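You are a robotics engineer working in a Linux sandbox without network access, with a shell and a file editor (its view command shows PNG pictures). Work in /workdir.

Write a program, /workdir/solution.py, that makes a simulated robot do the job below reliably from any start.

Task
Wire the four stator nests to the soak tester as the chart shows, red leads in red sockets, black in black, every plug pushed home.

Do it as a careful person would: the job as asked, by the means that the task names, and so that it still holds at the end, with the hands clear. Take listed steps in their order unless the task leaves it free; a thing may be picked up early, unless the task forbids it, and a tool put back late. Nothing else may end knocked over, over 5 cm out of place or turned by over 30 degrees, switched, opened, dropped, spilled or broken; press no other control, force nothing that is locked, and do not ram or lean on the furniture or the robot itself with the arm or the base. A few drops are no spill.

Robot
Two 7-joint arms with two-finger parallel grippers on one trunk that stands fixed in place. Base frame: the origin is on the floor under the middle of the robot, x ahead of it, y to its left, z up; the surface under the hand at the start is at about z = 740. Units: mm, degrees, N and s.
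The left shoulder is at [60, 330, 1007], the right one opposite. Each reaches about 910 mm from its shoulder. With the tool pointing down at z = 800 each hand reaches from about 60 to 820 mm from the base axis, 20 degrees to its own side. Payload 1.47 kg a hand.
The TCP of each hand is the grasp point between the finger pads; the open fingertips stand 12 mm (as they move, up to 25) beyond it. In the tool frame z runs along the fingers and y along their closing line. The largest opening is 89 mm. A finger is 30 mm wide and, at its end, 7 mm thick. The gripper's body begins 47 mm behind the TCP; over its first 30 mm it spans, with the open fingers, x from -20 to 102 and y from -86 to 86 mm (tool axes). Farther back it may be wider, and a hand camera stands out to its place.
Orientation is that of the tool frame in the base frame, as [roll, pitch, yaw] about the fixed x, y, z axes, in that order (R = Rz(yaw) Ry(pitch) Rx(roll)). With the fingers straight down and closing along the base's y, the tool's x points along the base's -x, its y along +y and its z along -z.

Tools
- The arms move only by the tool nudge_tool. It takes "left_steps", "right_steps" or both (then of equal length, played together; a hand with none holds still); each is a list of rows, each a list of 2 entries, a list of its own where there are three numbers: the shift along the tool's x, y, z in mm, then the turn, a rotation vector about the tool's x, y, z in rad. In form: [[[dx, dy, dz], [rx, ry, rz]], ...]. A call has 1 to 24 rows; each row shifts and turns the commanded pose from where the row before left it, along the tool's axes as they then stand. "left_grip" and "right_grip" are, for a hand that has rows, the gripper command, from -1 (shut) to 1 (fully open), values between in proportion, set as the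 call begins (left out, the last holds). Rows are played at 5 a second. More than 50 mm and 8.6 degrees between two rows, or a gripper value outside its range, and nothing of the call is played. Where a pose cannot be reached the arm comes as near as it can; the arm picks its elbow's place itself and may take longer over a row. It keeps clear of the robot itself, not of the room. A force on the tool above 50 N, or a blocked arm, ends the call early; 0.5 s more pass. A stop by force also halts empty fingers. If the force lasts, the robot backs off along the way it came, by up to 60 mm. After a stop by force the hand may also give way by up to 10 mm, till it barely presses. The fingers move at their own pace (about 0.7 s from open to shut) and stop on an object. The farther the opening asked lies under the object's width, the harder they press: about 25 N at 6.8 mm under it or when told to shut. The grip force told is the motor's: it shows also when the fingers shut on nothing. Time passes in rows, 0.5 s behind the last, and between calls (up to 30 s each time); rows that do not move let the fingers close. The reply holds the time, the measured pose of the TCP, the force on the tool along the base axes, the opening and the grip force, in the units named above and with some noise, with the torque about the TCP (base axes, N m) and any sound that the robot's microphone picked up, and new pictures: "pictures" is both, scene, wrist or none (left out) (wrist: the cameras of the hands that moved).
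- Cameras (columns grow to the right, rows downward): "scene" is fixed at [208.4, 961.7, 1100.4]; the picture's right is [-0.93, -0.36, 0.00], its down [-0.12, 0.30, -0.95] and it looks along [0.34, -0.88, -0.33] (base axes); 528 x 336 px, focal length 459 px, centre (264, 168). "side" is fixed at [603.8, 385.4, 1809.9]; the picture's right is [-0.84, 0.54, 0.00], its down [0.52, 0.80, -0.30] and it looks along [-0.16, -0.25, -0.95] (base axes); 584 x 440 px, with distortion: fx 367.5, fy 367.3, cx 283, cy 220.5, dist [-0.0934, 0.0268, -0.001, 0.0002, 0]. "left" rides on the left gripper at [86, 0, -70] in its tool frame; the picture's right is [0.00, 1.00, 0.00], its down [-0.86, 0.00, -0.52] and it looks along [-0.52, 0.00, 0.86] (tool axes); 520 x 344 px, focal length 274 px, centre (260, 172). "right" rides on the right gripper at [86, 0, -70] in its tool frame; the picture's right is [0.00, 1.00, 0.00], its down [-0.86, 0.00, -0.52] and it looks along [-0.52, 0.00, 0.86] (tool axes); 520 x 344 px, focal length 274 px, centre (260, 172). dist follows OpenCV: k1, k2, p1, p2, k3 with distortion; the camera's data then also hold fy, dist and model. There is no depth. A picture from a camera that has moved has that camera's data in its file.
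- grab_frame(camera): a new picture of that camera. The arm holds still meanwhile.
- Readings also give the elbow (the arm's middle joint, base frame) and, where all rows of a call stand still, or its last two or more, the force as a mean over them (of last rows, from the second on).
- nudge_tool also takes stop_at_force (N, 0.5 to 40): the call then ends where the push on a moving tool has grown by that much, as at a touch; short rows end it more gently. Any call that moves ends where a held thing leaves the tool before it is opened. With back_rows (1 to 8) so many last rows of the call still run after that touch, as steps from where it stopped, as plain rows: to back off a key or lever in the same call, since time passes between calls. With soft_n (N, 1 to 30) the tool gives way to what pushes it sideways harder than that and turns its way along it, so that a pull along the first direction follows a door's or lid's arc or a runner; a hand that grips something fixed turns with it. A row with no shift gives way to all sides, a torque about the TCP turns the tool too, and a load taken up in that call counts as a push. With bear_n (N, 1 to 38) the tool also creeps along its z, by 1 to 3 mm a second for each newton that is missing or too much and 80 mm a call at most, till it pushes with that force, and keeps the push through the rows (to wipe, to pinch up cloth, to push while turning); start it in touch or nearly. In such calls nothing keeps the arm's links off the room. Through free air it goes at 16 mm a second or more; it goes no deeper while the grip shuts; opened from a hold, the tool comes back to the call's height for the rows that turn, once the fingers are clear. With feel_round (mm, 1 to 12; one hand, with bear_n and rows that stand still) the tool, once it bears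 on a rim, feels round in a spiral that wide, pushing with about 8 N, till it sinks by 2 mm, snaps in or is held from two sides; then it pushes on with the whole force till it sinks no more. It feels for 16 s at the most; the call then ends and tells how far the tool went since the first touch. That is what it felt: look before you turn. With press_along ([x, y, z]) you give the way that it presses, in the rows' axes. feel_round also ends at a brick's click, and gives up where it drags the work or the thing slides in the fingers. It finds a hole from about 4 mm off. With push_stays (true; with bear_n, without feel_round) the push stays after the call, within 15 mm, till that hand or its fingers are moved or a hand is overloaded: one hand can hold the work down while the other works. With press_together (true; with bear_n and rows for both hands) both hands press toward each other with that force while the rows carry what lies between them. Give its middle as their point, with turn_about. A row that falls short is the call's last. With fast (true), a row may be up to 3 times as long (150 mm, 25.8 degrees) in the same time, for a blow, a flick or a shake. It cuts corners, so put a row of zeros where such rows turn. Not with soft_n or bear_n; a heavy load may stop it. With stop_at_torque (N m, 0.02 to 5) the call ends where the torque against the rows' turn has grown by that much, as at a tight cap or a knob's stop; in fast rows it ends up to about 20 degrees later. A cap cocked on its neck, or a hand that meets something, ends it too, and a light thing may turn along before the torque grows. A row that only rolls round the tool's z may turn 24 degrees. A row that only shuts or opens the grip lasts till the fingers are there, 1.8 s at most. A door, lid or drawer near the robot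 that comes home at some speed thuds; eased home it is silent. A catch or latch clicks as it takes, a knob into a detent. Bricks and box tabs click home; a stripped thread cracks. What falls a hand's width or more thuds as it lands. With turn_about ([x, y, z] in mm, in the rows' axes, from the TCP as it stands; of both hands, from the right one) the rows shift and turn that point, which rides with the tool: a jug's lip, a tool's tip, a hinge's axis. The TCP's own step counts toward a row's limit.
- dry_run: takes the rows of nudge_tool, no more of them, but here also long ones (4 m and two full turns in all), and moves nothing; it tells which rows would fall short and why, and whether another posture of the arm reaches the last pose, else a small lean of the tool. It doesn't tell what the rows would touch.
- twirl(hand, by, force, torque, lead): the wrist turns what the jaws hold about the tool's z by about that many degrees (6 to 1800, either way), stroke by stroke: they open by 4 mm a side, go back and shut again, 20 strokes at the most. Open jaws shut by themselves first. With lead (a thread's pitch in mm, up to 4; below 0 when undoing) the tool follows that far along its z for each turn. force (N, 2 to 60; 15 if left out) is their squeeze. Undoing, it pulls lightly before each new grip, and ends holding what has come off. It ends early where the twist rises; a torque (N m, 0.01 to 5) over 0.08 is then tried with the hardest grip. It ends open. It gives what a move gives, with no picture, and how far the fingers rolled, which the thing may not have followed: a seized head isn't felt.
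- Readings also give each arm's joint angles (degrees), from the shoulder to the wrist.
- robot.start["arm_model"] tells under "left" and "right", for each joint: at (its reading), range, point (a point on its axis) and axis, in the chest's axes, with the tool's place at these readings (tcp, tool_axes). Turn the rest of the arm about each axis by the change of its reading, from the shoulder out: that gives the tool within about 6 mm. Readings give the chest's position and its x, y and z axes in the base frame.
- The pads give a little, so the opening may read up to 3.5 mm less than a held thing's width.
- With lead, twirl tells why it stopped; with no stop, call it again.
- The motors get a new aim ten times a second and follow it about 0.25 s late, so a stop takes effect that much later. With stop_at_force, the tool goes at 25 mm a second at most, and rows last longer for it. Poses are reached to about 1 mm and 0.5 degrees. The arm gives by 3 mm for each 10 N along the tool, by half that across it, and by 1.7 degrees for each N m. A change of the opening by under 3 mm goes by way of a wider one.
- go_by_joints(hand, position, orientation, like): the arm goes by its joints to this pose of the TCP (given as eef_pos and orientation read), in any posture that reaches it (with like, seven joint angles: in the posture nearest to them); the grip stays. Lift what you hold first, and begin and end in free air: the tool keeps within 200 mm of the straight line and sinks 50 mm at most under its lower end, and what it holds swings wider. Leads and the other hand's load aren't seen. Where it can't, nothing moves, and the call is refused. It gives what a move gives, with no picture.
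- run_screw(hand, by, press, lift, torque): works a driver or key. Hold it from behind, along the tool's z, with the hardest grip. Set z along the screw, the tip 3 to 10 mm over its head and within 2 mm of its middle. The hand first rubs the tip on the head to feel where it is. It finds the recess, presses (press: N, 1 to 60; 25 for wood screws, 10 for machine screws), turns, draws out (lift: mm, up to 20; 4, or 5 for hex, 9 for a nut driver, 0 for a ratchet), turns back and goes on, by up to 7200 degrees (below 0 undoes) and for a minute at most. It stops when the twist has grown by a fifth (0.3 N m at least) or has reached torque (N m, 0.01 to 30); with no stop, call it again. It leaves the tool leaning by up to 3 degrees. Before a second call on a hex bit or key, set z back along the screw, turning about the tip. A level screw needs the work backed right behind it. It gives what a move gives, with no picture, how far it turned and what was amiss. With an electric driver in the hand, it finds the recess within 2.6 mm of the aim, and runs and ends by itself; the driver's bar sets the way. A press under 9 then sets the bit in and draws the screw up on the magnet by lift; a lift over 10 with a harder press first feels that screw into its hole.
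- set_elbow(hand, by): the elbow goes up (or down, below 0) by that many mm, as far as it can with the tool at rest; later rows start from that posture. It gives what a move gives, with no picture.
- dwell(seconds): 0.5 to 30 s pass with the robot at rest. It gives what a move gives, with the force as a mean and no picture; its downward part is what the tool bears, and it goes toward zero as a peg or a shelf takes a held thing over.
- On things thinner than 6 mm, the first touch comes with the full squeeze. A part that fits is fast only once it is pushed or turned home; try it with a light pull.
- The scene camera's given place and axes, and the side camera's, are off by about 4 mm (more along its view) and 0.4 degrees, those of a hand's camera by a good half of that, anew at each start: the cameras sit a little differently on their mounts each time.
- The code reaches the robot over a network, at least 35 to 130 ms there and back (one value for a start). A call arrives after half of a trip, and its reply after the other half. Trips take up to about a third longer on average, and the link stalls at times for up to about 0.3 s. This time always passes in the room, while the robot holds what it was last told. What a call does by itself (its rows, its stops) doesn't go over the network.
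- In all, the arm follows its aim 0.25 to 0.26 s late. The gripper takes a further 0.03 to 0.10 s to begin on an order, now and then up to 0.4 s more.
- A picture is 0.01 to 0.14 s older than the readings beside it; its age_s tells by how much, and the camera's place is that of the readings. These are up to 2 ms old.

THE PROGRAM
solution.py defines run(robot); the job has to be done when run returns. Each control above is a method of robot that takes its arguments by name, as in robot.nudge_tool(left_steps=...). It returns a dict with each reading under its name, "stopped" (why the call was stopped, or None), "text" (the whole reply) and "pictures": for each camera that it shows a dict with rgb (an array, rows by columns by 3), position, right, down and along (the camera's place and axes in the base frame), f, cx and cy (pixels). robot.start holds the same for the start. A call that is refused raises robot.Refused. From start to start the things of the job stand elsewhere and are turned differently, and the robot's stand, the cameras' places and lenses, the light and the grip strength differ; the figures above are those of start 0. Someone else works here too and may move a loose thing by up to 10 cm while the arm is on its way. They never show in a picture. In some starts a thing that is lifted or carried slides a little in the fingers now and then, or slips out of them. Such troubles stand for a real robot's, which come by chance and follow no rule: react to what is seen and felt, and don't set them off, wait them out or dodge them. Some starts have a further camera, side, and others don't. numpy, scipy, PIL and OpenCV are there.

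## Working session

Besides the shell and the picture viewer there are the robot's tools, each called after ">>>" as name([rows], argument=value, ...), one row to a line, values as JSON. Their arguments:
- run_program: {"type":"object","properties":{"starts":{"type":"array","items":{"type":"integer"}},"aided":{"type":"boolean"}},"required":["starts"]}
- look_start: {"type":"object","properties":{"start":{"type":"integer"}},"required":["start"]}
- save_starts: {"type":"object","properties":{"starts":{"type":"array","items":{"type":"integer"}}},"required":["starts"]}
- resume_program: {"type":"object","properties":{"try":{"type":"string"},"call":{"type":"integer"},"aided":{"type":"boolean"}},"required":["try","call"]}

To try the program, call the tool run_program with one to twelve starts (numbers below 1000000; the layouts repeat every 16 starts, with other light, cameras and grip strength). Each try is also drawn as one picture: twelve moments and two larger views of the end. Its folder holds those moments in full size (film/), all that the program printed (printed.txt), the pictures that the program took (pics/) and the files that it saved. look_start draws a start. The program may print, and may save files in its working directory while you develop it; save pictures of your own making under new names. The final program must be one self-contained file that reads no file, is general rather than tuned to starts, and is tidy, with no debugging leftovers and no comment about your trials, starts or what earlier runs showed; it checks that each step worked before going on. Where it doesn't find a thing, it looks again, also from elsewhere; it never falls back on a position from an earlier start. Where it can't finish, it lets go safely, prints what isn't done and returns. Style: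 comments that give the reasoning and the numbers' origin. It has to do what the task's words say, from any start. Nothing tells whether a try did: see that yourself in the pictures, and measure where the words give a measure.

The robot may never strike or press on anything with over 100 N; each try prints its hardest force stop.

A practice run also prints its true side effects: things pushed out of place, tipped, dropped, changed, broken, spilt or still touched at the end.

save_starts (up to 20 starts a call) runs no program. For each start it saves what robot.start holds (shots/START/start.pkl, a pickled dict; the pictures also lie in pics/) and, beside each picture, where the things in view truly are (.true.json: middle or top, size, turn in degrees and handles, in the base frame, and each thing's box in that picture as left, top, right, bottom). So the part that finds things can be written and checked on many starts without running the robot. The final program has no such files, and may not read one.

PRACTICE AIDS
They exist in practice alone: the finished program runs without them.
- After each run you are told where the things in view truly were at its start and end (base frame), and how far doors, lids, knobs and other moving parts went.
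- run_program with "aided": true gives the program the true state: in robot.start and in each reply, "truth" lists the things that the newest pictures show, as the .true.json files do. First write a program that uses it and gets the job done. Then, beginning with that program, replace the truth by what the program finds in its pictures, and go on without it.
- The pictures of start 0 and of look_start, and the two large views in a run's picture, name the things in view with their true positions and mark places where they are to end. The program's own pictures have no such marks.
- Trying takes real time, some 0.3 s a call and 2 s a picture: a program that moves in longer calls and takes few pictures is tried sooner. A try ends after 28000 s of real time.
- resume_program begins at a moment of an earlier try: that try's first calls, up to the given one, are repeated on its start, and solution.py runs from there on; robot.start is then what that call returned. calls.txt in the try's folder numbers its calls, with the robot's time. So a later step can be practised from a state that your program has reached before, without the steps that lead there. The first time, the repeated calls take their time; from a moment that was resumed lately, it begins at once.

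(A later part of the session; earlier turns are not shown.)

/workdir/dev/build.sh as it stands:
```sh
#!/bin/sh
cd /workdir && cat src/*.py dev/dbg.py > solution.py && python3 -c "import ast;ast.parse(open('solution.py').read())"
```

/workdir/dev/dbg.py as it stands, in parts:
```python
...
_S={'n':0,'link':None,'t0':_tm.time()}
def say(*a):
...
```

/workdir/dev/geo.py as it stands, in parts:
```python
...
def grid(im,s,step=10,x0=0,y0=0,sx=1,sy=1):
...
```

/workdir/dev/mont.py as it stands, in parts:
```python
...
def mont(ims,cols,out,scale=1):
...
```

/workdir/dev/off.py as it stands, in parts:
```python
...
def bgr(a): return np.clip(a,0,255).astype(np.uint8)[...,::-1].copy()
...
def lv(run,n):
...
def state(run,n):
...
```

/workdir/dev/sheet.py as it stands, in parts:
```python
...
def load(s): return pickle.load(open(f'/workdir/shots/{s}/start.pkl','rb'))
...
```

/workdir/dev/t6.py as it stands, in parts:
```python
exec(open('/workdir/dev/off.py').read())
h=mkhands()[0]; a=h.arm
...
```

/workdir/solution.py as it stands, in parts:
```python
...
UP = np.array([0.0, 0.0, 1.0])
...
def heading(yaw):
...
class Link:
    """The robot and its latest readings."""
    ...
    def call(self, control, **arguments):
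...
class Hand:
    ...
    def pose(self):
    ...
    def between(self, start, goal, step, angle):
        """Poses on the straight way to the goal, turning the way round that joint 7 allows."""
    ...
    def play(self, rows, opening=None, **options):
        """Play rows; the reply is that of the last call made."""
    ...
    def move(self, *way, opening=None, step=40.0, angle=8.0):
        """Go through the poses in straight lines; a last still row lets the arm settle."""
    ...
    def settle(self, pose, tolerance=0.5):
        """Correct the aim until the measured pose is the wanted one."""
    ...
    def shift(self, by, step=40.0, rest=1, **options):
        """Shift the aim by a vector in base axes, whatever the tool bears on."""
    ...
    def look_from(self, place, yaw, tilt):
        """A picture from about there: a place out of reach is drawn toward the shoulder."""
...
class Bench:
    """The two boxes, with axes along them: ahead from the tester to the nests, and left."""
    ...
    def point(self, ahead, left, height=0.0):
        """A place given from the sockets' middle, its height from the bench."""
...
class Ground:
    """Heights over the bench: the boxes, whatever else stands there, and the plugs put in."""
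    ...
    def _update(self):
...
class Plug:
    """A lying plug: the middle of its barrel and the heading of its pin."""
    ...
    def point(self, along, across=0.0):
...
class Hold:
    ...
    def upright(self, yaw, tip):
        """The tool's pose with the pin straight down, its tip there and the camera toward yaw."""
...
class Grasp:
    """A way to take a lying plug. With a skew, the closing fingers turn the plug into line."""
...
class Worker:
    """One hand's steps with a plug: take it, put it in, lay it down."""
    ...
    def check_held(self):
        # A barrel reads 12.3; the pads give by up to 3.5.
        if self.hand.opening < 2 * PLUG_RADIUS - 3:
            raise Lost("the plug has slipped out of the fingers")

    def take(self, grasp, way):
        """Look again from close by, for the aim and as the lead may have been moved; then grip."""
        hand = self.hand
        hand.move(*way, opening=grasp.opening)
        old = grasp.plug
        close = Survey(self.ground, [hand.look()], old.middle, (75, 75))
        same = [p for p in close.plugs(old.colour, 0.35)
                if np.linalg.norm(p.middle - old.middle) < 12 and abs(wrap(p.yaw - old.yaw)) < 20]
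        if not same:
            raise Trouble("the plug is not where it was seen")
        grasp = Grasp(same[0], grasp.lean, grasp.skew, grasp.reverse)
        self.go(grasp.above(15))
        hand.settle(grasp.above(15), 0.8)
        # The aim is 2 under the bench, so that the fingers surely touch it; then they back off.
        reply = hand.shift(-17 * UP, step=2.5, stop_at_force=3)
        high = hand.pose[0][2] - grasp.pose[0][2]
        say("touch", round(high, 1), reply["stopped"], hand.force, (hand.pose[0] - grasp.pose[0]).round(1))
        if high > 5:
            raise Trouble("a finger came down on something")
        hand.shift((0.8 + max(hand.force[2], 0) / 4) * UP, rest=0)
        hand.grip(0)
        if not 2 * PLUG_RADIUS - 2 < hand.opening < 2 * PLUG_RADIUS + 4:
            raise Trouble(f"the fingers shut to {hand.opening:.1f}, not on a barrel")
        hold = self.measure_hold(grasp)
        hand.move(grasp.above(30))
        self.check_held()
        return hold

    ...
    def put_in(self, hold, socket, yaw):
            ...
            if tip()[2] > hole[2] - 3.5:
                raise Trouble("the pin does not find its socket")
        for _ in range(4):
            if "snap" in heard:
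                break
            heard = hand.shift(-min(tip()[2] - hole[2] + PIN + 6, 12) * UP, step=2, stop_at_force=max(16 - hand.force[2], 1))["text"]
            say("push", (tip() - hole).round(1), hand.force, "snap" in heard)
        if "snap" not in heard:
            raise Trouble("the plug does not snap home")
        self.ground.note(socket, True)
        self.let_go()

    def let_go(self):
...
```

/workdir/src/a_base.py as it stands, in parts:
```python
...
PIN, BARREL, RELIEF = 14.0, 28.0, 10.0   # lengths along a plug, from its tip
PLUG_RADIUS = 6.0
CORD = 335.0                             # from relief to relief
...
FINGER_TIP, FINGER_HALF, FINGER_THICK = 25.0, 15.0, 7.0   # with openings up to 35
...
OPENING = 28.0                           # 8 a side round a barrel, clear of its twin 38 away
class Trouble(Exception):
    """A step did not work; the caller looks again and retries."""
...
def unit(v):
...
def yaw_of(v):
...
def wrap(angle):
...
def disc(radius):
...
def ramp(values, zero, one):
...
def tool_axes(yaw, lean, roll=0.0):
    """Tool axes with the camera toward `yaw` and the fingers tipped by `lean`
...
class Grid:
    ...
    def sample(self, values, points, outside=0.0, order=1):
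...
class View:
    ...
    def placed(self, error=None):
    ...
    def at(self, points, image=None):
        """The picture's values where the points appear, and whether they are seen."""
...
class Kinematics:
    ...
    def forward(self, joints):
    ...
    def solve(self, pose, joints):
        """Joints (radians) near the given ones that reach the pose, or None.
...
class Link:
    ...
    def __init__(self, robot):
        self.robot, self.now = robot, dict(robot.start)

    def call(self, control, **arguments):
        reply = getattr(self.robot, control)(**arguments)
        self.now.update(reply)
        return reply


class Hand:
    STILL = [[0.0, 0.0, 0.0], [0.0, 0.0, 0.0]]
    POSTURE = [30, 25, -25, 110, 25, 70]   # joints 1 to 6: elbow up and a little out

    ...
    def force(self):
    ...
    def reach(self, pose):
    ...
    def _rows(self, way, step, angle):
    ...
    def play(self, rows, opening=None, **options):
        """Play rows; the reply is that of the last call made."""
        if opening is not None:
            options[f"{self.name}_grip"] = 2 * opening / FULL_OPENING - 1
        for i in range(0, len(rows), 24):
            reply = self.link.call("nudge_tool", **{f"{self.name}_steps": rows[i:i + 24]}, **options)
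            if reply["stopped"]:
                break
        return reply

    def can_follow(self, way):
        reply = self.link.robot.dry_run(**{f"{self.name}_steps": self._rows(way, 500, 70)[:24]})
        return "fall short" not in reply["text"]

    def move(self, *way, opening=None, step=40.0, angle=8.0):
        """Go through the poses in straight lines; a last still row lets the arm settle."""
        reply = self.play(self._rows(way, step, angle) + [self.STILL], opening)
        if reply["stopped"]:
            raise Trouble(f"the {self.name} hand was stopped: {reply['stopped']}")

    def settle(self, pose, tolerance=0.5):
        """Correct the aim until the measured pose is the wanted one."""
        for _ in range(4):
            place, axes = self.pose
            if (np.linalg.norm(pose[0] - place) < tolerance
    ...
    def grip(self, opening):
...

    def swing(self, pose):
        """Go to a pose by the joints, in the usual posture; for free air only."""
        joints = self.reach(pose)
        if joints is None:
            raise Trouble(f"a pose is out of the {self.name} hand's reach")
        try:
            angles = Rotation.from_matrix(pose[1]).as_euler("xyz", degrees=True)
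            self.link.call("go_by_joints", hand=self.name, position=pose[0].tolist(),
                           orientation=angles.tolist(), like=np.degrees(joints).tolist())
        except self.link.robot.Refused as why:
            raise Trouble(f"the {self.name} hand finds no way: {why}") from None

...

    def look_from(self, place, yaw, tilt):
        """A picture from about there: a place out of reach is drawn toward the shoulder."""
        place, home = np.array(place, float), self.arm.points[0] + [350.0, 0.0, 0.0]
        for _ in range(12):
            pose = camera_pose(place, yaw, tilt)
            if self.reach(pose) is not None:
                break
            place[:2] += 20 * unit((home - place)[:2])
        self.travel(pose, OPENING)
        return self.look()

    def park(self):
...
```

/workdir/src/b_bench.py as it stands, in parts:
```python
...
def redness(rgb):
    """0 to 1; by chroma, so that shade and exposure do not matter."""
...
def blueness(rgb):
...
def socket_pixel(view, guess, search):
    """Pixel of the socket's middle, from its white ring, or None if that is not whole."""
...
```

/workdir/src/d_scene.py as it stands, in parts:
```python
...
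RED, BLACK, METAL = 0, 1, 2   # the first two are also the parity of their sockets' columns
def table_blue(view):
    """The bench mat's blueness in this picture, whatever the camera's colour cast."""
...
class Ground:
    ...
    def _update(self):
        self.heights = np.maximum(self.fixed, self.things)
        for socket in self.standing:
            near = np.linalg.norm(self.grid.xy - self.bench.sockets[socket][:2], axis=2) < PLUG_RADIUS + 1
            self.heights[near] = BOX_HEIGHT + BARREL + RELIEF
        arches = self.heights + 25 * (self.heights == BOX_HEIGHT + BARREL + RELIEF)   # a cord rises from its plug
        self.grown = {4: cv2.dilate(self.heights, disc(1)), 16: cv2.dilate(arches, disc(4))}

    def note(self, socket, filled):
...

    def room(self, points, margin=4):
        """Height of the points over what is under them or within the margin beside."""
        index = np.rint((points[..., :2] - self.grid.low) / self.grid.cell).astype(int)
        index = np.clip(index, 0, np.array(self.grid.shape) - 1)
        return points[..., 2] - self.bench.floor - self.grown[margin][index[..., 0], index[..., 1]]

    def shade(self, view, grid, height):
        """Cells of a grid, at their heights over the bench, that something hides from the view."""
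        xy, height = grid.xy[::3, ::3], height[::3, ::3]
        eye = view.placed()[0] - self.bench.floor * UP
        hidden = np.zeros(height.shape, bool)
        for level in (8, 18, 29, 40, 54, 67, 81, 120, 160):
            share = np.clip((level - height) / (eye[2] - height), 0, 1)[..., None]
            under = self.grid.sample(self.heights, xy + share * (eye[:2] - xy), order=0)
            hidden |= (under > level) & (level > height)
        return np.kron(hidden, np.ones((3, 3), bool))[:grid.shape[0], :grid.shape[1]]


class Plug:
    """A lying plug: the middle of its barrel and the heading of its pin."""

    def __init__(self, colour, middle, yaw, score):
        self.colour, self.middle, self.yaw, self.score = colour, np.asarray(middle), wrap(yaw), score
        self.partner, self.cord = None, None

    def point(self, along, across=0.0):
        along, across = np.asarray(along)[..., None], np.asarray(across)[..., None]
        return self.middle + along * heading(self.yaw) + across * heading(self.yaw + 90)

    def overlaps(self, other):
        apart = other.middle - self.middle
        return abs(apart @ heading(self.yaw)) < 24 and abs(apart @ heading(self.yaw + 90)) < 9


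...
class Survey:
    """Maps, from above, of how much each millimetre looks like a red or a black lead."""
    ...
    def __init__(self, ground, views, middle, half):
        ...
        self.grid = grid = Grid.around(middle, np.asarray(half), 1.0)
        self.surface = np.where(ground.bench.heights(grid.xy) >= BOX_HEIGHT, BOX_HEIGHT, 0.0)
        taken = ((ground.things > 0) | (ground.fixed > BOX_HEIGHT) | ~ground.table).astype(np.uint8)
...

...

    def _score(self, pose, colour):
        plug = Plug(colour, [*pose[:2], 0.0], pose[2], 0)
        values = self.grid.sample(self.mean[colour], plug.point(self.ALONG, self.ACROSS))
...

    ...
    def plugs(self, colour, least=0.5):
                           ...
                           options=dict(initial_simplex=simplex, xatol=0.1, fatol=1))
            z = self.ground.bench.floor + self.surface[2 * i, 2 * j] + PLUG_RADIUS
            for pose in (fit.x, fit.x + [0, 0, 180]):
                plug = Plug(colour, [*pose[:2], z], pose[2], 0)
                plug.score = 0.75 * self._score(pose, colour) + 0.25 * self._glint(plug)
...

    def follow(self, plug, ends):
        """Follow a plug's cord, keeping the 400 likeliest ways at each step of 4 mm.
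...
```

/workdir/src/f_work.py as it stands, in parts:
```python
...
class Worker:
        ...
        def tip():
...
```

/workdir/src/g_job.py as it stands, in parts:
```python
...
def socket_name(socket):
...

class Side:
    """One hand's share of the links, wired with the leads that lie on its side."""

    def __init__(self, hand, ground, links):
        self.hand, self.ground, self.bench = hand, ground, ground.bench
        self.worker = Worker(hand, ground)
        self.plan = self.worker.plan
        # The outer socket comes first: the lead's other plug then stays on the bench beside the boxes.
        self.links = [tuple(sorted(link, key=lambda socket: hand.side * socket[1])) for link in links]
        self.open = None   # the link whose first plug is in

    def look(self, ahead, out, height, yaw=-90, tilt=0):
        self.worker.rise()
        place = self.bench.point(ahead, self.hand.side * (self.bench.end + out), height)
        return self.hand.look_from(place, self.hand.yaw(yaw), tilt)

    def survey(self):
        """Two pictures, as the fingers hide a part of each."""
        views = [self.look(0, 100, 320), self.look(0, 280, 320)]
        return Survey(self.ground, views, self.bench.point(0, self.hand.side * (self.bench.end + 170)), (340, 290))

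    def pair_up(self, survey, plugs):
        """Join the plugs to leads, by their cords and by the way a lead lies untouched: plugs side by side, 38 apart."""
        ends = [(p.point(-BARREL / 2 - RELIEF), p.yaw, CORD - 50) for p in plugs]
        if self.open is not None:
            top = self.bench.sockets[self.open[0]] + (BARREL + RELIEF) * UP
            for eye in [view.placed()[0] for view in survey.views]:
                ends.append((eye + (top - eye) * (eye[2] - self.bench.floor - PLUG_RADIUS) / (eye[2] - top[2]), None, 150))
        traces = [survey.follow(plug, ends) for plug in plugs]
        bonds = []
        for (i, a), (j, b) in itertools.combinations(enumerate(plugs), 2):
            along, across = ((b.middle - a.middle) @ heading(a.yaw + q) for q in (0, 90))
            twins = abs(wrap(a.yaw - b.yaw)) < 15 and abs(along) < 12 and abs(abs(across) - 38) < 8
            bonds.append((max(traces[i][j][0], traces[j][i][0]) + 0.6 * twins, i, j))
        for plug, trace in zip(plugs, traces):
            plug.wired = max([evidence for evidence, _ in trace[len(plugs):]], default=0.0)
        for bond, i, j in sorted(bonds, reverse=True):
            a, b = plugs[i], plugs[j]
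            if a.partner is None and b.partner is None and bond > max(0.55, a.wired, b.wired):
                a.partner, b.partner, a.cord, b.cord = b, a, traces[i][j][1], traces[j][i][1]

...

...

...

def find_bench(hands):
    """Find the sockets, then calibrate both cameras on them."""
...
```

View /workdir/runs/009_start9/end.png

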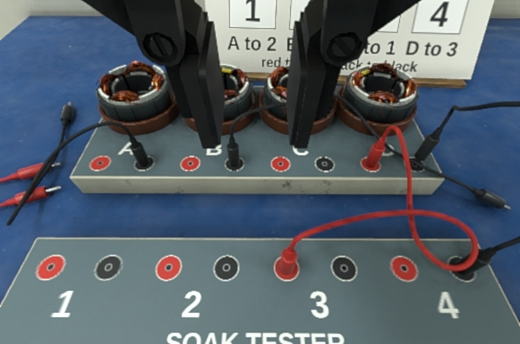

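```bash
cd /workdir; sed -n 40,72p runs/009_start7/calls.txt | tr '\n' ';'; cat > dev/e7.py <<'E'

def run(robot):
    import pickle
    st=pickle.load(open('/workdir/runs/009_start7/s0032.pkl','rb'))
    s0=pickle.load(open('/workdir/shots/7/start.pkl','rb'))
    link=Link(robot); link.now.setdefault('arm_model',s0['arm_model']); _S['link']=link
    h=Hand(link,'left'); h.camera_error[:]=st['err']
    b=Bench.__new__(Bench); b.__dict__.update(st['bench']); g=Ground(b); g.things=st['things'].astype(float); g.table=st['table']; g._update()
    w=Worker(h,g); hold=Grasp(Plug(1,[0,0,6.],0,0)).hold
    k=[0]
    def shot(tag,cams=('scene',),colour='black'):
        for c in cams:
            r=link.call('grab_frame',camera=c); cv2.imwrite('x%02d_%s.png'%(k[0],c),r['pictures'][c]['rgb'][...,::-1]); k[0]+=1
        P=[t for t in r.get('truth',[]) if t['name']==colour+' plug' and t['centre'][1]>100 and t['centre'][0]<760]
        say(tag,h.pose[0].round(),[(t['centre'],t.get('yaw'),t.get('tilt')) for t in P])
    say(b.sockets[0,1],h.pose[0],h.opening)
    p,a=h.pose
    for z in (250,330,390):
        h.move((np.r_[p[:2],740+z],a)); shot('up%d'%z)
    S=b.sockets[0,1]; th=60
    Q=S+230*heading(th); Q[2]=1130
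    h.move((Q-40*heading(90),a)); shot('over'); link.call('dwell',seconds=0.5); shot('over2')
    h.move((np.r_[Q[:2]-40*heading(90)[:2],1060],a)); shot('touch')
    up=hold.upright(-130,S+130*UP)
    h.move(*h.between(h.pose,up,500,45)); shot('entry')
    h.move(hold.upright(-130,S+3*UP)); h.settle(hold.upright(-130,S+3*UP)); 
    r=h.play([h.STILL]*3,bear_n=16,feel_round=5,press_along=hold.axis.tolist()); say(r['text'][-330:], h.pose[0]+h.pose[1]@hold.tip-S)
    shot('in')
    for i in range(7):
        r=h.shift(1.5*UP,step=1.5,rest=2); say('pull',(h.pose[0]+h.pose[1]@hold.tip-S)[2].round(1),h.force,[l for l in r['text'].split('\n') if 'heard' in l])
    r=h.play([h.STILL]*3,bear_n=16,feel_round=5,press_along=hold.axis.tolist()); say(r['text'][-230:], h.pose[0]+h.pose[1]@hold.tip-S)
    w.let_go(); h.shift(150*UP); shot('free')
    h.look_from(b.point(40,b.end+130,320),-90,0); shot('top',('left',))
    r=h.play([[[0,0,-40],[0,0,0]]]*14); say(r['text'][-700:])
E
cat src/*.py dev/dbg.py dev/e7.py > solution.py
```

```text
40 37.0 s grab_frame;41 37.2 s dry_run;42 41.5 s nudge_tool;43 41.6 s grab_frame;44 41.7 s dry_run;45 43.9 s nudge_tool;46 43.9 s grab_frame;47 44.0 s dry_run;48 46.1 s nudge_tool;49 46.2 s grab_frame;50 47.2 s dry_run;51 49.5 s nudge_tool;52 49.5 s grab_frame;53 49.6 s dry_run;54 51.4 s nudge_tool;55 51.4 s grab_frame;56 55.4 s dry_run;57 55.8 s dry_run;58 57.8 s nudge_tool;59 57.8 s grab_frame;60 59.3 s nudge_tool;61 60.2 s nudge_tool;62 62.5 s nudge_tool;63 63.2 s nudge_tool;64 64.6 s nudge_tool;65 64.7 s grab_frame;66 65.6 s nudge_tool;67 70.0 s nudge_tool;68 70.1 s grab_frame;69 71.3 s nudge_tool;70 72.2 s nudge_tool;71 73.2 s nudge_tool;72 73.3 s grab_frame;
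```

>>> resume_program(try="009_start7", call=66, aided=true)

```text
start 7: the program ran to its end; ended at 115 s after 35 calls; force stops 0; side effects: none; picture: runs/011_start7/film.png
truly, at the start (base frame, mm): red lead middle [373.0, 327.0, 742.0]; red plug middle [413.0, 225.0, 746.0], turned -149.0 degrees; red plug middle [445.0, 245.0, 746.0], turned -149.0 degrees; black lead middle [416.0, -432.0, 743.0]; black plug middle [418.0, -322.0, 746.0], turned -17.0 degrees; black plug middle [455.0, -329.0, 746.0], turned 177.0 degrees; red lead middle [487.0, -401.0, 743.0]; red plug middle [497.0, -292.0, 746.0], turned 172.0 degrees; red plug middle [534.0, -302.0, 746.0], turned -160.0 degrees; black lead middle [511.0, 371.0, 743.0]; black plug middle [496.0, 263.0, 746.0], turned 175.0 degrees; black plug middle [534.0, 264.0, 746.0], turned 12.0 degrees; red lead middle [675.0, 364.0, 743.0]; red plug middle [607.0, 278.0, 746.0], turned -23.0 degrees; red plug middle [641.0, 260.0, 746.0], turned 87.0 degrees; black lead middle [628.0, -415.0, 743.0]
truly, at the end (base frame, mm): red lead middle [373.0, 327.0, 742.0]; red plug middle [413.0, 225.0, 746.0], turned -149.0 degrees; red plug middle [445.0, 245.0, 746.0], turned -149.0 degrees; black lead middle [416.0, -432.0, 743.0]; black plug middle [418.0, -322.0, 746.0], turned -17.0 degrees; black plug middle [455.0, -329.0, 746.0], turned 177.0 degrees; red lead middle [487.0, -401.0, 743.0]; red plug middle [497.0, -292.0, 746.0], turned 172.0 degrees; red plug middle [534.0, -302.0, 746.0], turned -160.0 degrees; black lead middle [483.0, 177.0, 774.0]; black plug middle [504.0, 95.0, 782.0], turned -136.0 degrees; black plug middle [575.0, 283.0, 746.0], turned 134.0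 degrees; red lead middle [675.0, 364.0, 743.0]; red plug middle [607.0, 278.0, 746.0], turned -23.0 degrees; red plug middle [641.0, 260.0, 746.0], turned 87.0 degrees; black lead middle [628.0, -415.0, 743.0]
70.0], 178.0, 90), ([542.0, 265.0, 746.0], 18.0, 90)]
[4 71] up330 [496.0, 283.0, 1070.0] [([497.0, 262.0, 1050.0], 178.0, 90), ([543.0, 262.0, 757.0], 46.0, 52)]
[6 72] up390 [496.0, 282.0, 1131.0] [([496.0, 261.0, 1111.0], 177.0, 90), ([525.0, 289.0, 774.0], 79.0, 12)]
[8 74] over [620.0, 254.0, 1128.0] [([621.0, 232.0, 1108.0], 177.0, 90), ([557.0, 300.0, 773.0], 95.0, 11)]
[10 75] over2 [620.0, 254.0, 1128.0] [([621.0, 233.0, 1108.0], 177.0, 90), ([586.0, 299.0, 769.0], 91.0, 5)]
[12 76] touch [619.0, 254.0, 1060.0] [([619.0, 233.0, 1040.0], 170.0, 91), ([596.0, 314.0, 758.0], 42.0, 49)]
[14 80] entry [493.0, 79.0, 948.0] [([577.0, 284.0, 749.0], 126.0, 72)]
[16 86] ol's z of: [120.0, -300.0]
the left tool went since the first touch: [-0.1, -1.2, -6.8]
chest position: [0.2, 0.0, 1006.9]
chest axes: [[1.0, 0.0, -0.0001], [0.0, 1.0, 0.0], [0.0001, 0.0, 1.0]]
heard: snap
stopped in row 3 (left hand): it sank and bears again, or is held from two sides; the commanded pose is now the measured one [0.1, 0.6, -14.2]
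[17 86] in [491.0, 78.0, 802.0] [([575.0, 283.0, 746.0], 134.0, 90)]
[18 87] pull -14.3 [1.3, -0.7, -3.3] []
[19 88] pull -13.9 [-0.2, -2.1, -8.0] []
[20 89] pull -11.8 [1.0, -0.5, -7.6] []
[21 90] pull -11.5 [-2.5, 0.6, -7.7] []
[22 91] pull -6.9 [-3.1, 0.8, -2.9] []
[23 92] pull -5.5 [-3.0, 0.9, -3.0] []
[24 94] pull -2.5 [-3.8, 1.9, -0.7] ['heard: pop']
[25 104]  position: [0.1, 0.0, 1006.9]
chest axes: [[1.0, 0.0, 0.0], [0.0, 1.0, 0.0], [0.0, 0.0, 1.0]]
heard: snap
stopped in row 3 (left hand): it sank and bears again, or is held from two sides; the commanded pose is now the measured one [2.3, 1.5, -14.9]
[30 109] free [480.0, 69.0, 1041.0] [([575.0, 283.0, 746.0], 134.0, 90)]
[33 113] top [602.0, 306.0, 955.0] [([575.0, 283.0, 746.0], 134.0, 90)]
[34 115] int angles: [-21.9, 43.8, -18.3, 22.4, 47.6, 126.1, -102.3]
left_elbow: [273.9, 433.9, 1185.8]
left hand out of reach, approached as far as the arm can: row 7 (row 7: the arm is stretched; short by 20.0 mm and 0.0 degrees)
right_eef_pos: [380.6, -398.9, 1060.5]
right_orientation: [180.0, 0.2, 135.2]
right_ft_force: [0.0, 0.0, -0.1]
right_moment: [0.02, -0.01, 0.0]
right_grip_width: 27.6
right_grip_force: 0.0
right_joint angles: [19.2, -33.1, -23.4, 128.9, -12.8, 82.0, -134.1]
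right_elbow: [-47.6, -390.4, 1277.3]
left joints allow a turn about the tool's z of: [70.0, -280.0]
chest position: [0.1, 0.1, 1006.9]
chest axes: [[1.0, 0.0001, -0.0001], [-0.0001, 1.0, -0.0001], [0.0001, 0.0001, 1.0]]
```

```bash
cd /workdir; head -3 runs/011_start7/printed.txt | cut -c1-300; python3 - <<'E'
import cv2,glob,sys; sys.path.insert(0,'dev')
from mont import mont
fs=sorted(glob.glob('runs/011_start7/x*.png')); ims=[]
for f in fs:
    i=cv2.imread(f)
    if 'scene' in f: i=cv2.resize(i[60:336,60:420],None,fx=1.1,fy=1.1)
    else: i=cv2.resize(i,(396,304))
    ims.append(i)
mont(ims[1:],3,'out/m.png',1)
E
```

```text
[0 67] [504.4, 94.6, 769.9] [495.9, 283.3, 795.1] 12.3
[2 69] up250 [495.0, 284.0, 990.0] [([496.0, 263.0, 970.0], 178.0, 90), ([542.0, 265.0, 746.0], 18.0, 90)]
[4 71] up330 [496.0, 283.0, 1070.0] [([497.0, 262.0, 1050.0], 178.0, 90), ([543.0, 262.0, 757.0], 46.0, 52)]
```

View /workdir/out/m.png

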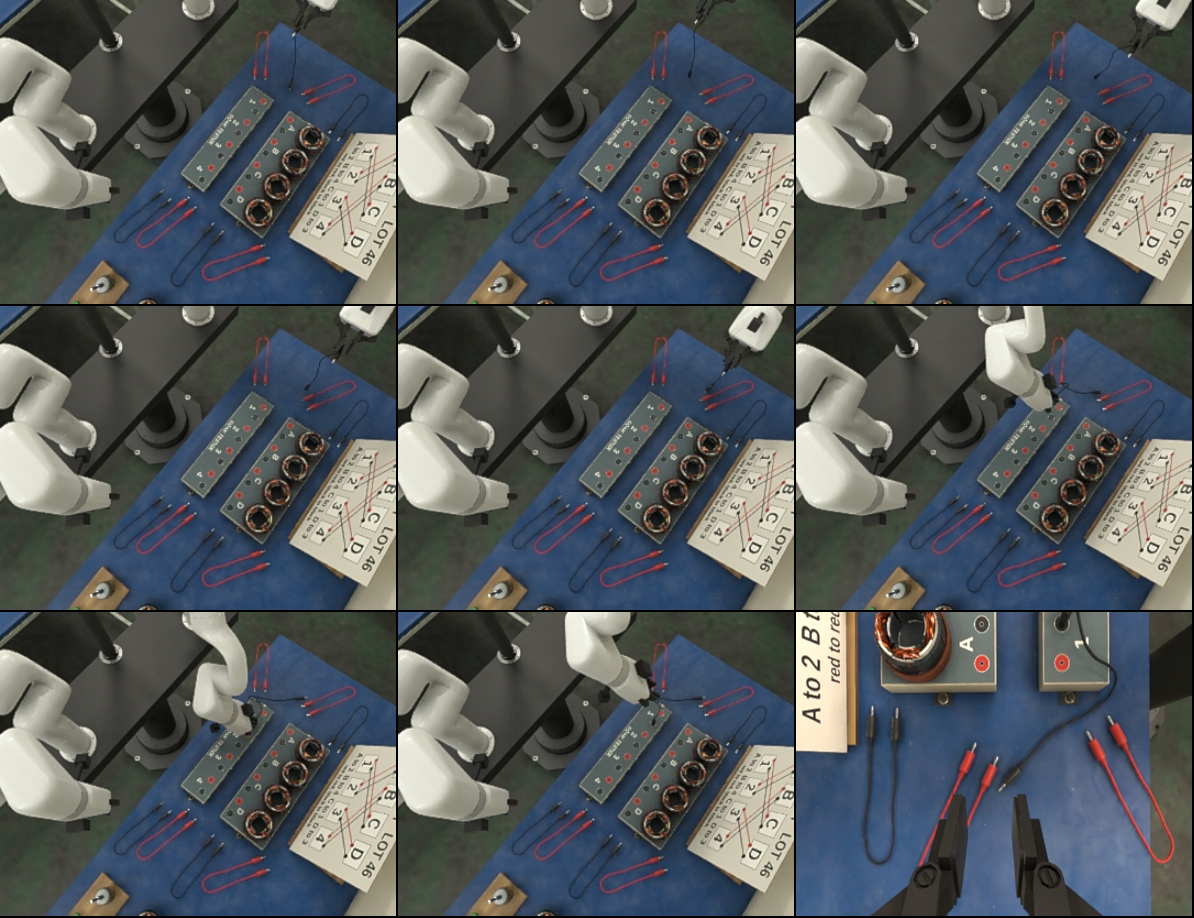

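```bash
cd /workdir
cat > dev/t7.py <<'E'
exec(open('/workdir/dev/off.py').read())
L=[('009_start7',n) for n in (44,89,116,144,166,190,236,264,297)]+[('009_start9',n) for n in (41,116,144,173,276,304,322)]
g=Grasp(Plug(0,[0,0,6.],0,0)); ims=[]
for r,n in L:
    v=lv(r,n); tip=v.tcp+v.tool@g.hold.tip; pin=heading(yaw_of(v.tool[:,1])+90); tip[2]=746
    al=np.arange(-35,25,0.25); ac=np.arange(-12,12.1,0.25)
    rgb,_=v.at(Plug(None,tip,yaw_of(pin),0).point(al[:,None],ac))
    solid=ramp(blueness(rgb)/table_blue(v),0.75,0.35)
    w=solid[:,np.abs(ac)<=5].sum(1)*0.25
    pl=np.zeros((len(al),50,3),np.uint8); pl[np.arange(len(al)),(w*4).astype(int)]=255
    im=np.hstack([bgr(255*(rgb/255)**0.6),np.dstack([solid*255]*3).astype(np.uint8)[:,20:-20],pl])[::-1].copy()
    for d in (0,-14): y=int((25-d)*4); im[y,:15]=(0,255,255); im[y,-50:-30]=(0,255,255)
    cv2.putText(im,str(n),(3,16),0,0.5,(0,255,255),1); ims.append(im)
mont(ims,6,'/workdir/out/m.png',1)
E
python3 dev/t7.py
```

```text
(no output)
```

View /workdir/out/m.png

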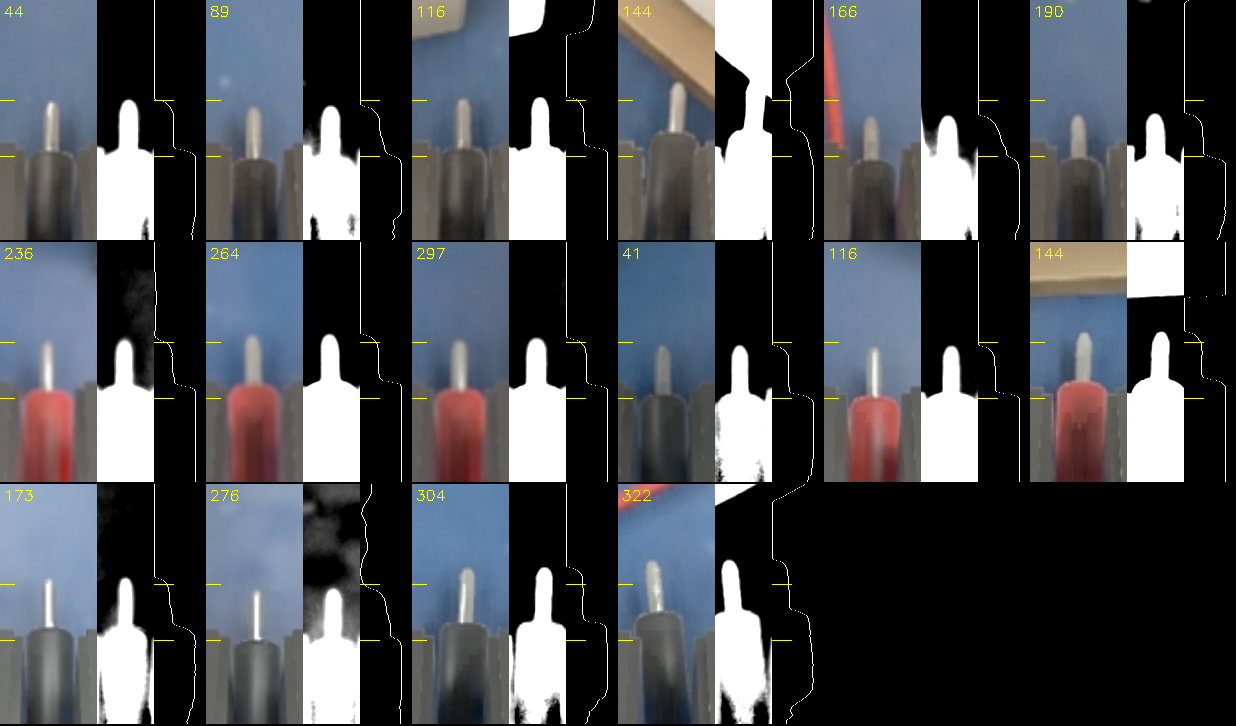

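```bash
cd /workdir; mkdir -p old; cp -r src old/src_v1; python3 - <<'E'
import re
p='src/a_base.py'; s=open(p).read()
s=s.replace('''        self.robot, self.now = robot, dict(robot.start)

    def call(self, control, **arguments):
        reply = getattr(self.robot, control)(**arguments)
        self.now.update(reply)
        return reply
''','''        self.robot, self.now = robot, dict(robot.start)

    def call(self, control, **arguments):
        try:
            reply = getattr(self.robot, control)(**arguments)
        except self.robot.Refused as why:
            raise Trouble(f"{control} was refused: {why}") from None
        if control != "dry_run":
            self.now.update(reply)
        return reply
''')
s=s.replace('''        reply = self.link.robot.dry_run(**{f"{self.name}_steps": self._rows(way, 500, 70)[:24]})''','''        reply = self.link.call("dry_run", **{f"{self.name}_steps": self._rows(way, 500, 70)[:24]})''')
s=s.replace('''            if reply["stopped"]:
                break
        return reply
''','''            if reply["stopped"] or "out of reach" in reply["text"]:
                break
        return reply
''')
s=s.replace('''            raise Trouble(f"the {self.name} hand was stopped: {reply['stopped']}")

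''','''            raise Trouble(f"the {self.name} hand was stopped: {reply['stopped']}")
        if "out of reach" in reply["text"]:
            self._by_joints(self.pose, self.joints)   # brings the aim back to where the hand is
            raise Trouble(f"the {self.name} hand fell short of its aim")

''')
a=s.index('    def swing(self, pose):'); b=s.index('    def look_from(')
s=s[:a]+'''    def _by_joints(self, pose, joints):
        angles = Rotation.from_matrix(pose[1]).as_euler("xyz", degrees=True)
        self.link.call("go_by_joints", hand=self.name, position=pose[0].tolist(),
                       orientation=angles.tolist(), like=np.degrees(joints).tolist())

    def travel(self, pose, opening=None):
        """Go to a pose in free air: straight if the joints allow it, else by the joints.
        These also undo an upper arm or forearm that has rolled far from its usual posture."""
        joints, way = self.reach(pose), self.between(self.pose, pose, 500, 45)
        if joints is None:
            raise Trouble(f"a pose is out of the {self.name} hand's reach")
        straight = self.can_follow(way)
        if not straight or (np.abs(self.joints - joints)[[2, 4]] > np.radians([50, 100])).any():
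            try:
                self._by_joints(pose, joints)
                way = [pose]
            except Trouble:
                if not straight:
                    raise
        self.move(*way, opening=opening)

'''+s[b:]
open(p,'w').write(s)

p='src/d_scene.py'; s=open(p).read()
s=s.replace('''        self.grown = {4: cv2.dilate(self.heights, disc(1)), 16: cv2.dilate(arches, disc(4))}''','''        self.grown = {margin: cv2.dilate(heights, disc(margin // 4))
                      for margin, heights in ((4, self.heights), (8, self.heights), (16, arches))}''')
s=s.replace('''    def room(self, points, margin=4):''','''    def room(self, points, margin):''')
a=s.index('    def shade('); b=s.index('class Plug:')
s=s[:a]+'''    def shade(self, view, grid):
        """Cells of a grid on the bench that something hides from the view."""
        xy, eye = grid.xy[::3, ::3], view.placed()[0] - self.bench.floor * UP
        hidden = np.zeros(xy.shape[:2], bool)
        for level in (8, 18, 29, 40, 54, 67, 81, 120, 160):
            share = min((level - PLUG_RADIUS) / (eye[2] - PLUG_RADIUS), 1)
            hidden |= self.grid.sample(self.heights, xy + share * (eye[:2] - xy), order=0) > level
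        return np.kron(hidden, np.ones((3, 3), bool))[:grid.shape[0], :grid.shape[1]]


'''+s[b:]
a=s.index('        self.surface = np.where'); b=s.index('    def _score(')
s=s[:a]+'''        self.level = ground.bench.floor + PLUG_RADIUS
        taken = ((ground.things > 0) | (ground.fixed > 0) | ~ground.table).astype(np.uint8)
        self.open = ground.grid.sample(cv2.dilate(taken, disc(1)), grid.xy, order=0) == 0
        maps, seen = map(np.array, zip(*[self._look(view) for view in views]))
        near = np.array([np.linalg.norm(grid.points(self.level) - view.placed()[0], axis=2) ** -2
                         for view in views]) * seen
        self.seen = seen.any(0)
        self.mean = ((maps * near[:, None]).sum(0) / (near.sum(0) + 1e-12)).astype(np.float32)
        self.most = maps.max(0)
        self.leads = np.maximum(self.mean[RED], self.mean[BLACK])

    def _look(self, view):
        rgb, seen = view.at(self.grid.points(self.level))
        seen &= self.open & ~self.ground.shade(view, self.grid)
        usual = np.median(rgb[seen], axis=0) if seen.any() else 0
        around = cv2.medianBlur(np.where(seen[..., None], rgb, usual).astype(np.uint8), 41).astype(np.float32)
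        light = rgb[..., 2] / (around[..., 2] + 1)
        tint = blueness(rgb) / np.maximum(blueness(around), 0.4 * table_blue(view))
        black = ramp(light, 1.1, 0.85) * ramp(tint, 0.8, 0.35)   # shadows are as dark, but stay blue
        red = redness(rgb) * ramp(-blueness(rgb), 0.0, 0.3)
        fringe = cv2.dilate(red, disc(2))   # red and blue blur into a dark grey
        metal = ramp(rgb[..., 1] / (around[..., 1] + 1), 1.15, 1.7) * (1 - red)
        return np.stack([red, black * (1 - fringe), metal]) * seen, seen

'''+s[b:]
s=s.replace('''            z = self.ground.bench.floor + self.surface[2 * i, 2 * j] + PLUG_RADIUS
''','').replace("plug = Plug(colour, [*pose[:2], z], pose[2], 0)","plug = Plug(colour, [*pose[:2], self.level], pose[2])")
s=s.replace("def __init__(self, colour, middle, yaw, score):","def __init__(self, colour, middle, yaw):")
s=s.replace('''        self.colour, self.middle, self.yaw, self.score = colour, np.asarray(middle), wrap(yaw), score
        self.partner, self.cord = None, None
''','''        self.colour, self.middle, self.yaw = colour, np.asarray(middle), wrap(yaw)
        self.score = 0.0                        # how well the pictures show it
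        self.partner, self.cord = None, None    # the lead's other plug, and the way there
        self.wired = 0.0                        # evidence that its cord leads to a socket instead
''')
s=s.replace("plug = Plug(colour, [*pose[:2], 0.0], pose[2], 0)","plug = Plug(colour, [*pose[:2], self.level], pose[2])")
s=s.replace('''    def overlaps(self, other):''','''    def matches(self, other, distance, angle):
        return np.linalg.norm(self.middle - other.middle) < distance and abs(wrap(self.yaw - other.yaw)) < angle

    def overlaps(self, other):''')
s=s.replace('''    def follow(self, plug, ends):''','''    def busy(self, plug):
        """How much of other leads, or of anything but mat, lies round each place."""
        others = np.maximum(self.leads, ~self.open).astype(np.float32)
        lines = [p.point([-BARREL, BARREL])[:, :2] for p in (plug, plug.partner) if p] + [plug.cord]
        cells = [np.rint((line - self.grid.low)[:, ::-1]).astype(np.int32) for line in lines if line is not None]
        return cv2.blur(cv2.polylines(others, cells, False, 0, 17), (45, 45))

    def follow(self, plug, ends):''')
open(p,'w').write(s)
E
cat > src/e_plan.py <<'E'


# ----------------------------------------------------------------- planning

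LEAN = 60.0         # of the hand over the cord; its underside is then 15 over the bench
GRIP_BACK = 18.5    # of the fingers' lower corner behind the barrel's front: under 15 their other
                    # corner meets the box before the plug is home, over 22 the barrel sits askew
HOVER = 48.0        # of a pin over its socket: clear of the standing plugs' 38
ENTRY = 100.0       # ... where it starts straight down; the longest link's cord allows little more
HANG = 430.0        # of the TCP over the bench, for a lead to hang free from one plug


def hand_surface():
    """Points on the fingers and on the rest of the hand, in tool axes, as measured in pictures."""
    fingers = [[x, side * (inner + y), z] for x in (-15, -5, 5, 15) for side in (1, -1)
               for inner in (PLUG_RADIUS, OPENING / 2)
               for y, z in ((0, 25), (7, 25), (8, 15), (10, 5), (14, -5), (18, -15), (26, -25))]
    knuckles = itertools.product((-8, 8), (-64, -52, 52, 64), (-33, -49, -65))
    body = [p for p in itertools.product((-38, -19, 0, 19, 38), np.linspace(-52, 52, 9), range(-45, -151, -15))
            if abs(p[0]) == 38 or abs(p[1]) == 52 or p[2] == -45]
    wrist = [46 * heading(a) + z * UP for a in range(0, 360, 20) for z in range(-165, -286, -20)]
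    outline = ((-60, -80), (-60, -99), (-60, -118), (-48, -80), (96, -66), (84, -72), (72, -79),
               (102, -75), (107, -85), (58, -95), (45, -108))   # a box on the back, and the camera
    boxes = [[x, y, z] for x, z in outline for y in (-15, 0, 15)]
    return np.array(fingers, float), np.vstack([list(knuckles), body, wrist, boxes])


class Hold:
    """A plug in the fingers: its tip and the way its pin points, in tool axes."""

    def __init__(self, pose, tip, direction):
        self.tip, self.axis = (tip - pose[0]) @ pose[1], direction @ pose[1]

    def points(self):
        return self.tip - np.arange(0, PIN + BARREL + RELIEF, 8)[:, None] * self.axis

    def upright(self, yaw, tip):
        """The tool's pose with the pin straight down, its tip there and the camera toward yaw."""
        axes = tool_axes(yaw, -np.degrees(np.arctan2(self.axis[0], self.axis[2])))
        return tip - axes @ self.tip, axes


class Grasp:
    """A way to take a lying plug. With a skew, the closing fingers turn the plug into line.
    Only the full lean gives a hold with which the plug can be put in."""

    def __init__(self, plug, lean=LEAN, skew=0.0):
        self.plug, self.lean, self.skew, self.yaw = plug, lean, skew, plug.yaw + skew
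        self.opening = OPENING + abs(skew) / 4
        self.pin, axes = heading(self.yaw), tool_axes(self.yaw, lean)
        # The middle of the fingers' ends is over the same spot at every lean, their lower corner on the bench.
        ahead = BARREL / 2 - GRIP_BACK + FINGER_HALF * np.cos(np.radians(LEAN))
        ends = plug.middle + ahead * self.pin + (FINGER_HALF * abs(axes[2, 0]) - PLUG_RADIUS) * UP
        self.pose = ends - FINGER_TIP * axes[:, 2], axes
        self.hold = Hold(self.pose, plug.middle + (BARREL / 2 + PIN) * self.pin, self.pin)

    def above(self, height, back=0.0):
        return self.pose[0] + height * UP - back * self.pin, self.pose[1]

    def clutter(self, survey):
        """How much of other leads lies where the fingers come down and close, 0 to 1."""
        first, last = (-18, 2) if self.lean > 30 else (-14, 18)
        along, across = np.mgrid[first:last, 10:int(self.opening / 2) + 9]
        beside = Plug(None, self.plug.middle, self.yaw)
        return max(survey.grid.sample(survey.leads, beside.point(along, side * across)).mean() for side in (1, -1))


class Planner:
    """Poses and ways for one hand that are within its reach and clear of the things about."""

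    FINGERS, BODY = hand_surface()
    BALL = np.array([unit(p) for p in itertools.product((-1, 0, 1), repeat=3) if any(p)])

    def __init__(self, hand, ground):
        self.hand, self.ground, self.bench = hand, ground, ground.bench

    def room(self, pose, margin, points):
        return self.ground.room(pose[0] + points @ pose[1].T, margin).min()

    def arm_room(self, joints):
        """Of the wrist and the forearm, taken as balls of 60."""
        points = self.hand.arm.forward(joints)[2]
        middles = points[5] + np.array([0, 0.2, 0.4])[:, None] * (points[3] - points[5])
        return self.ground.room(middles[:, None] + 60 * self.BALL, 16).min()
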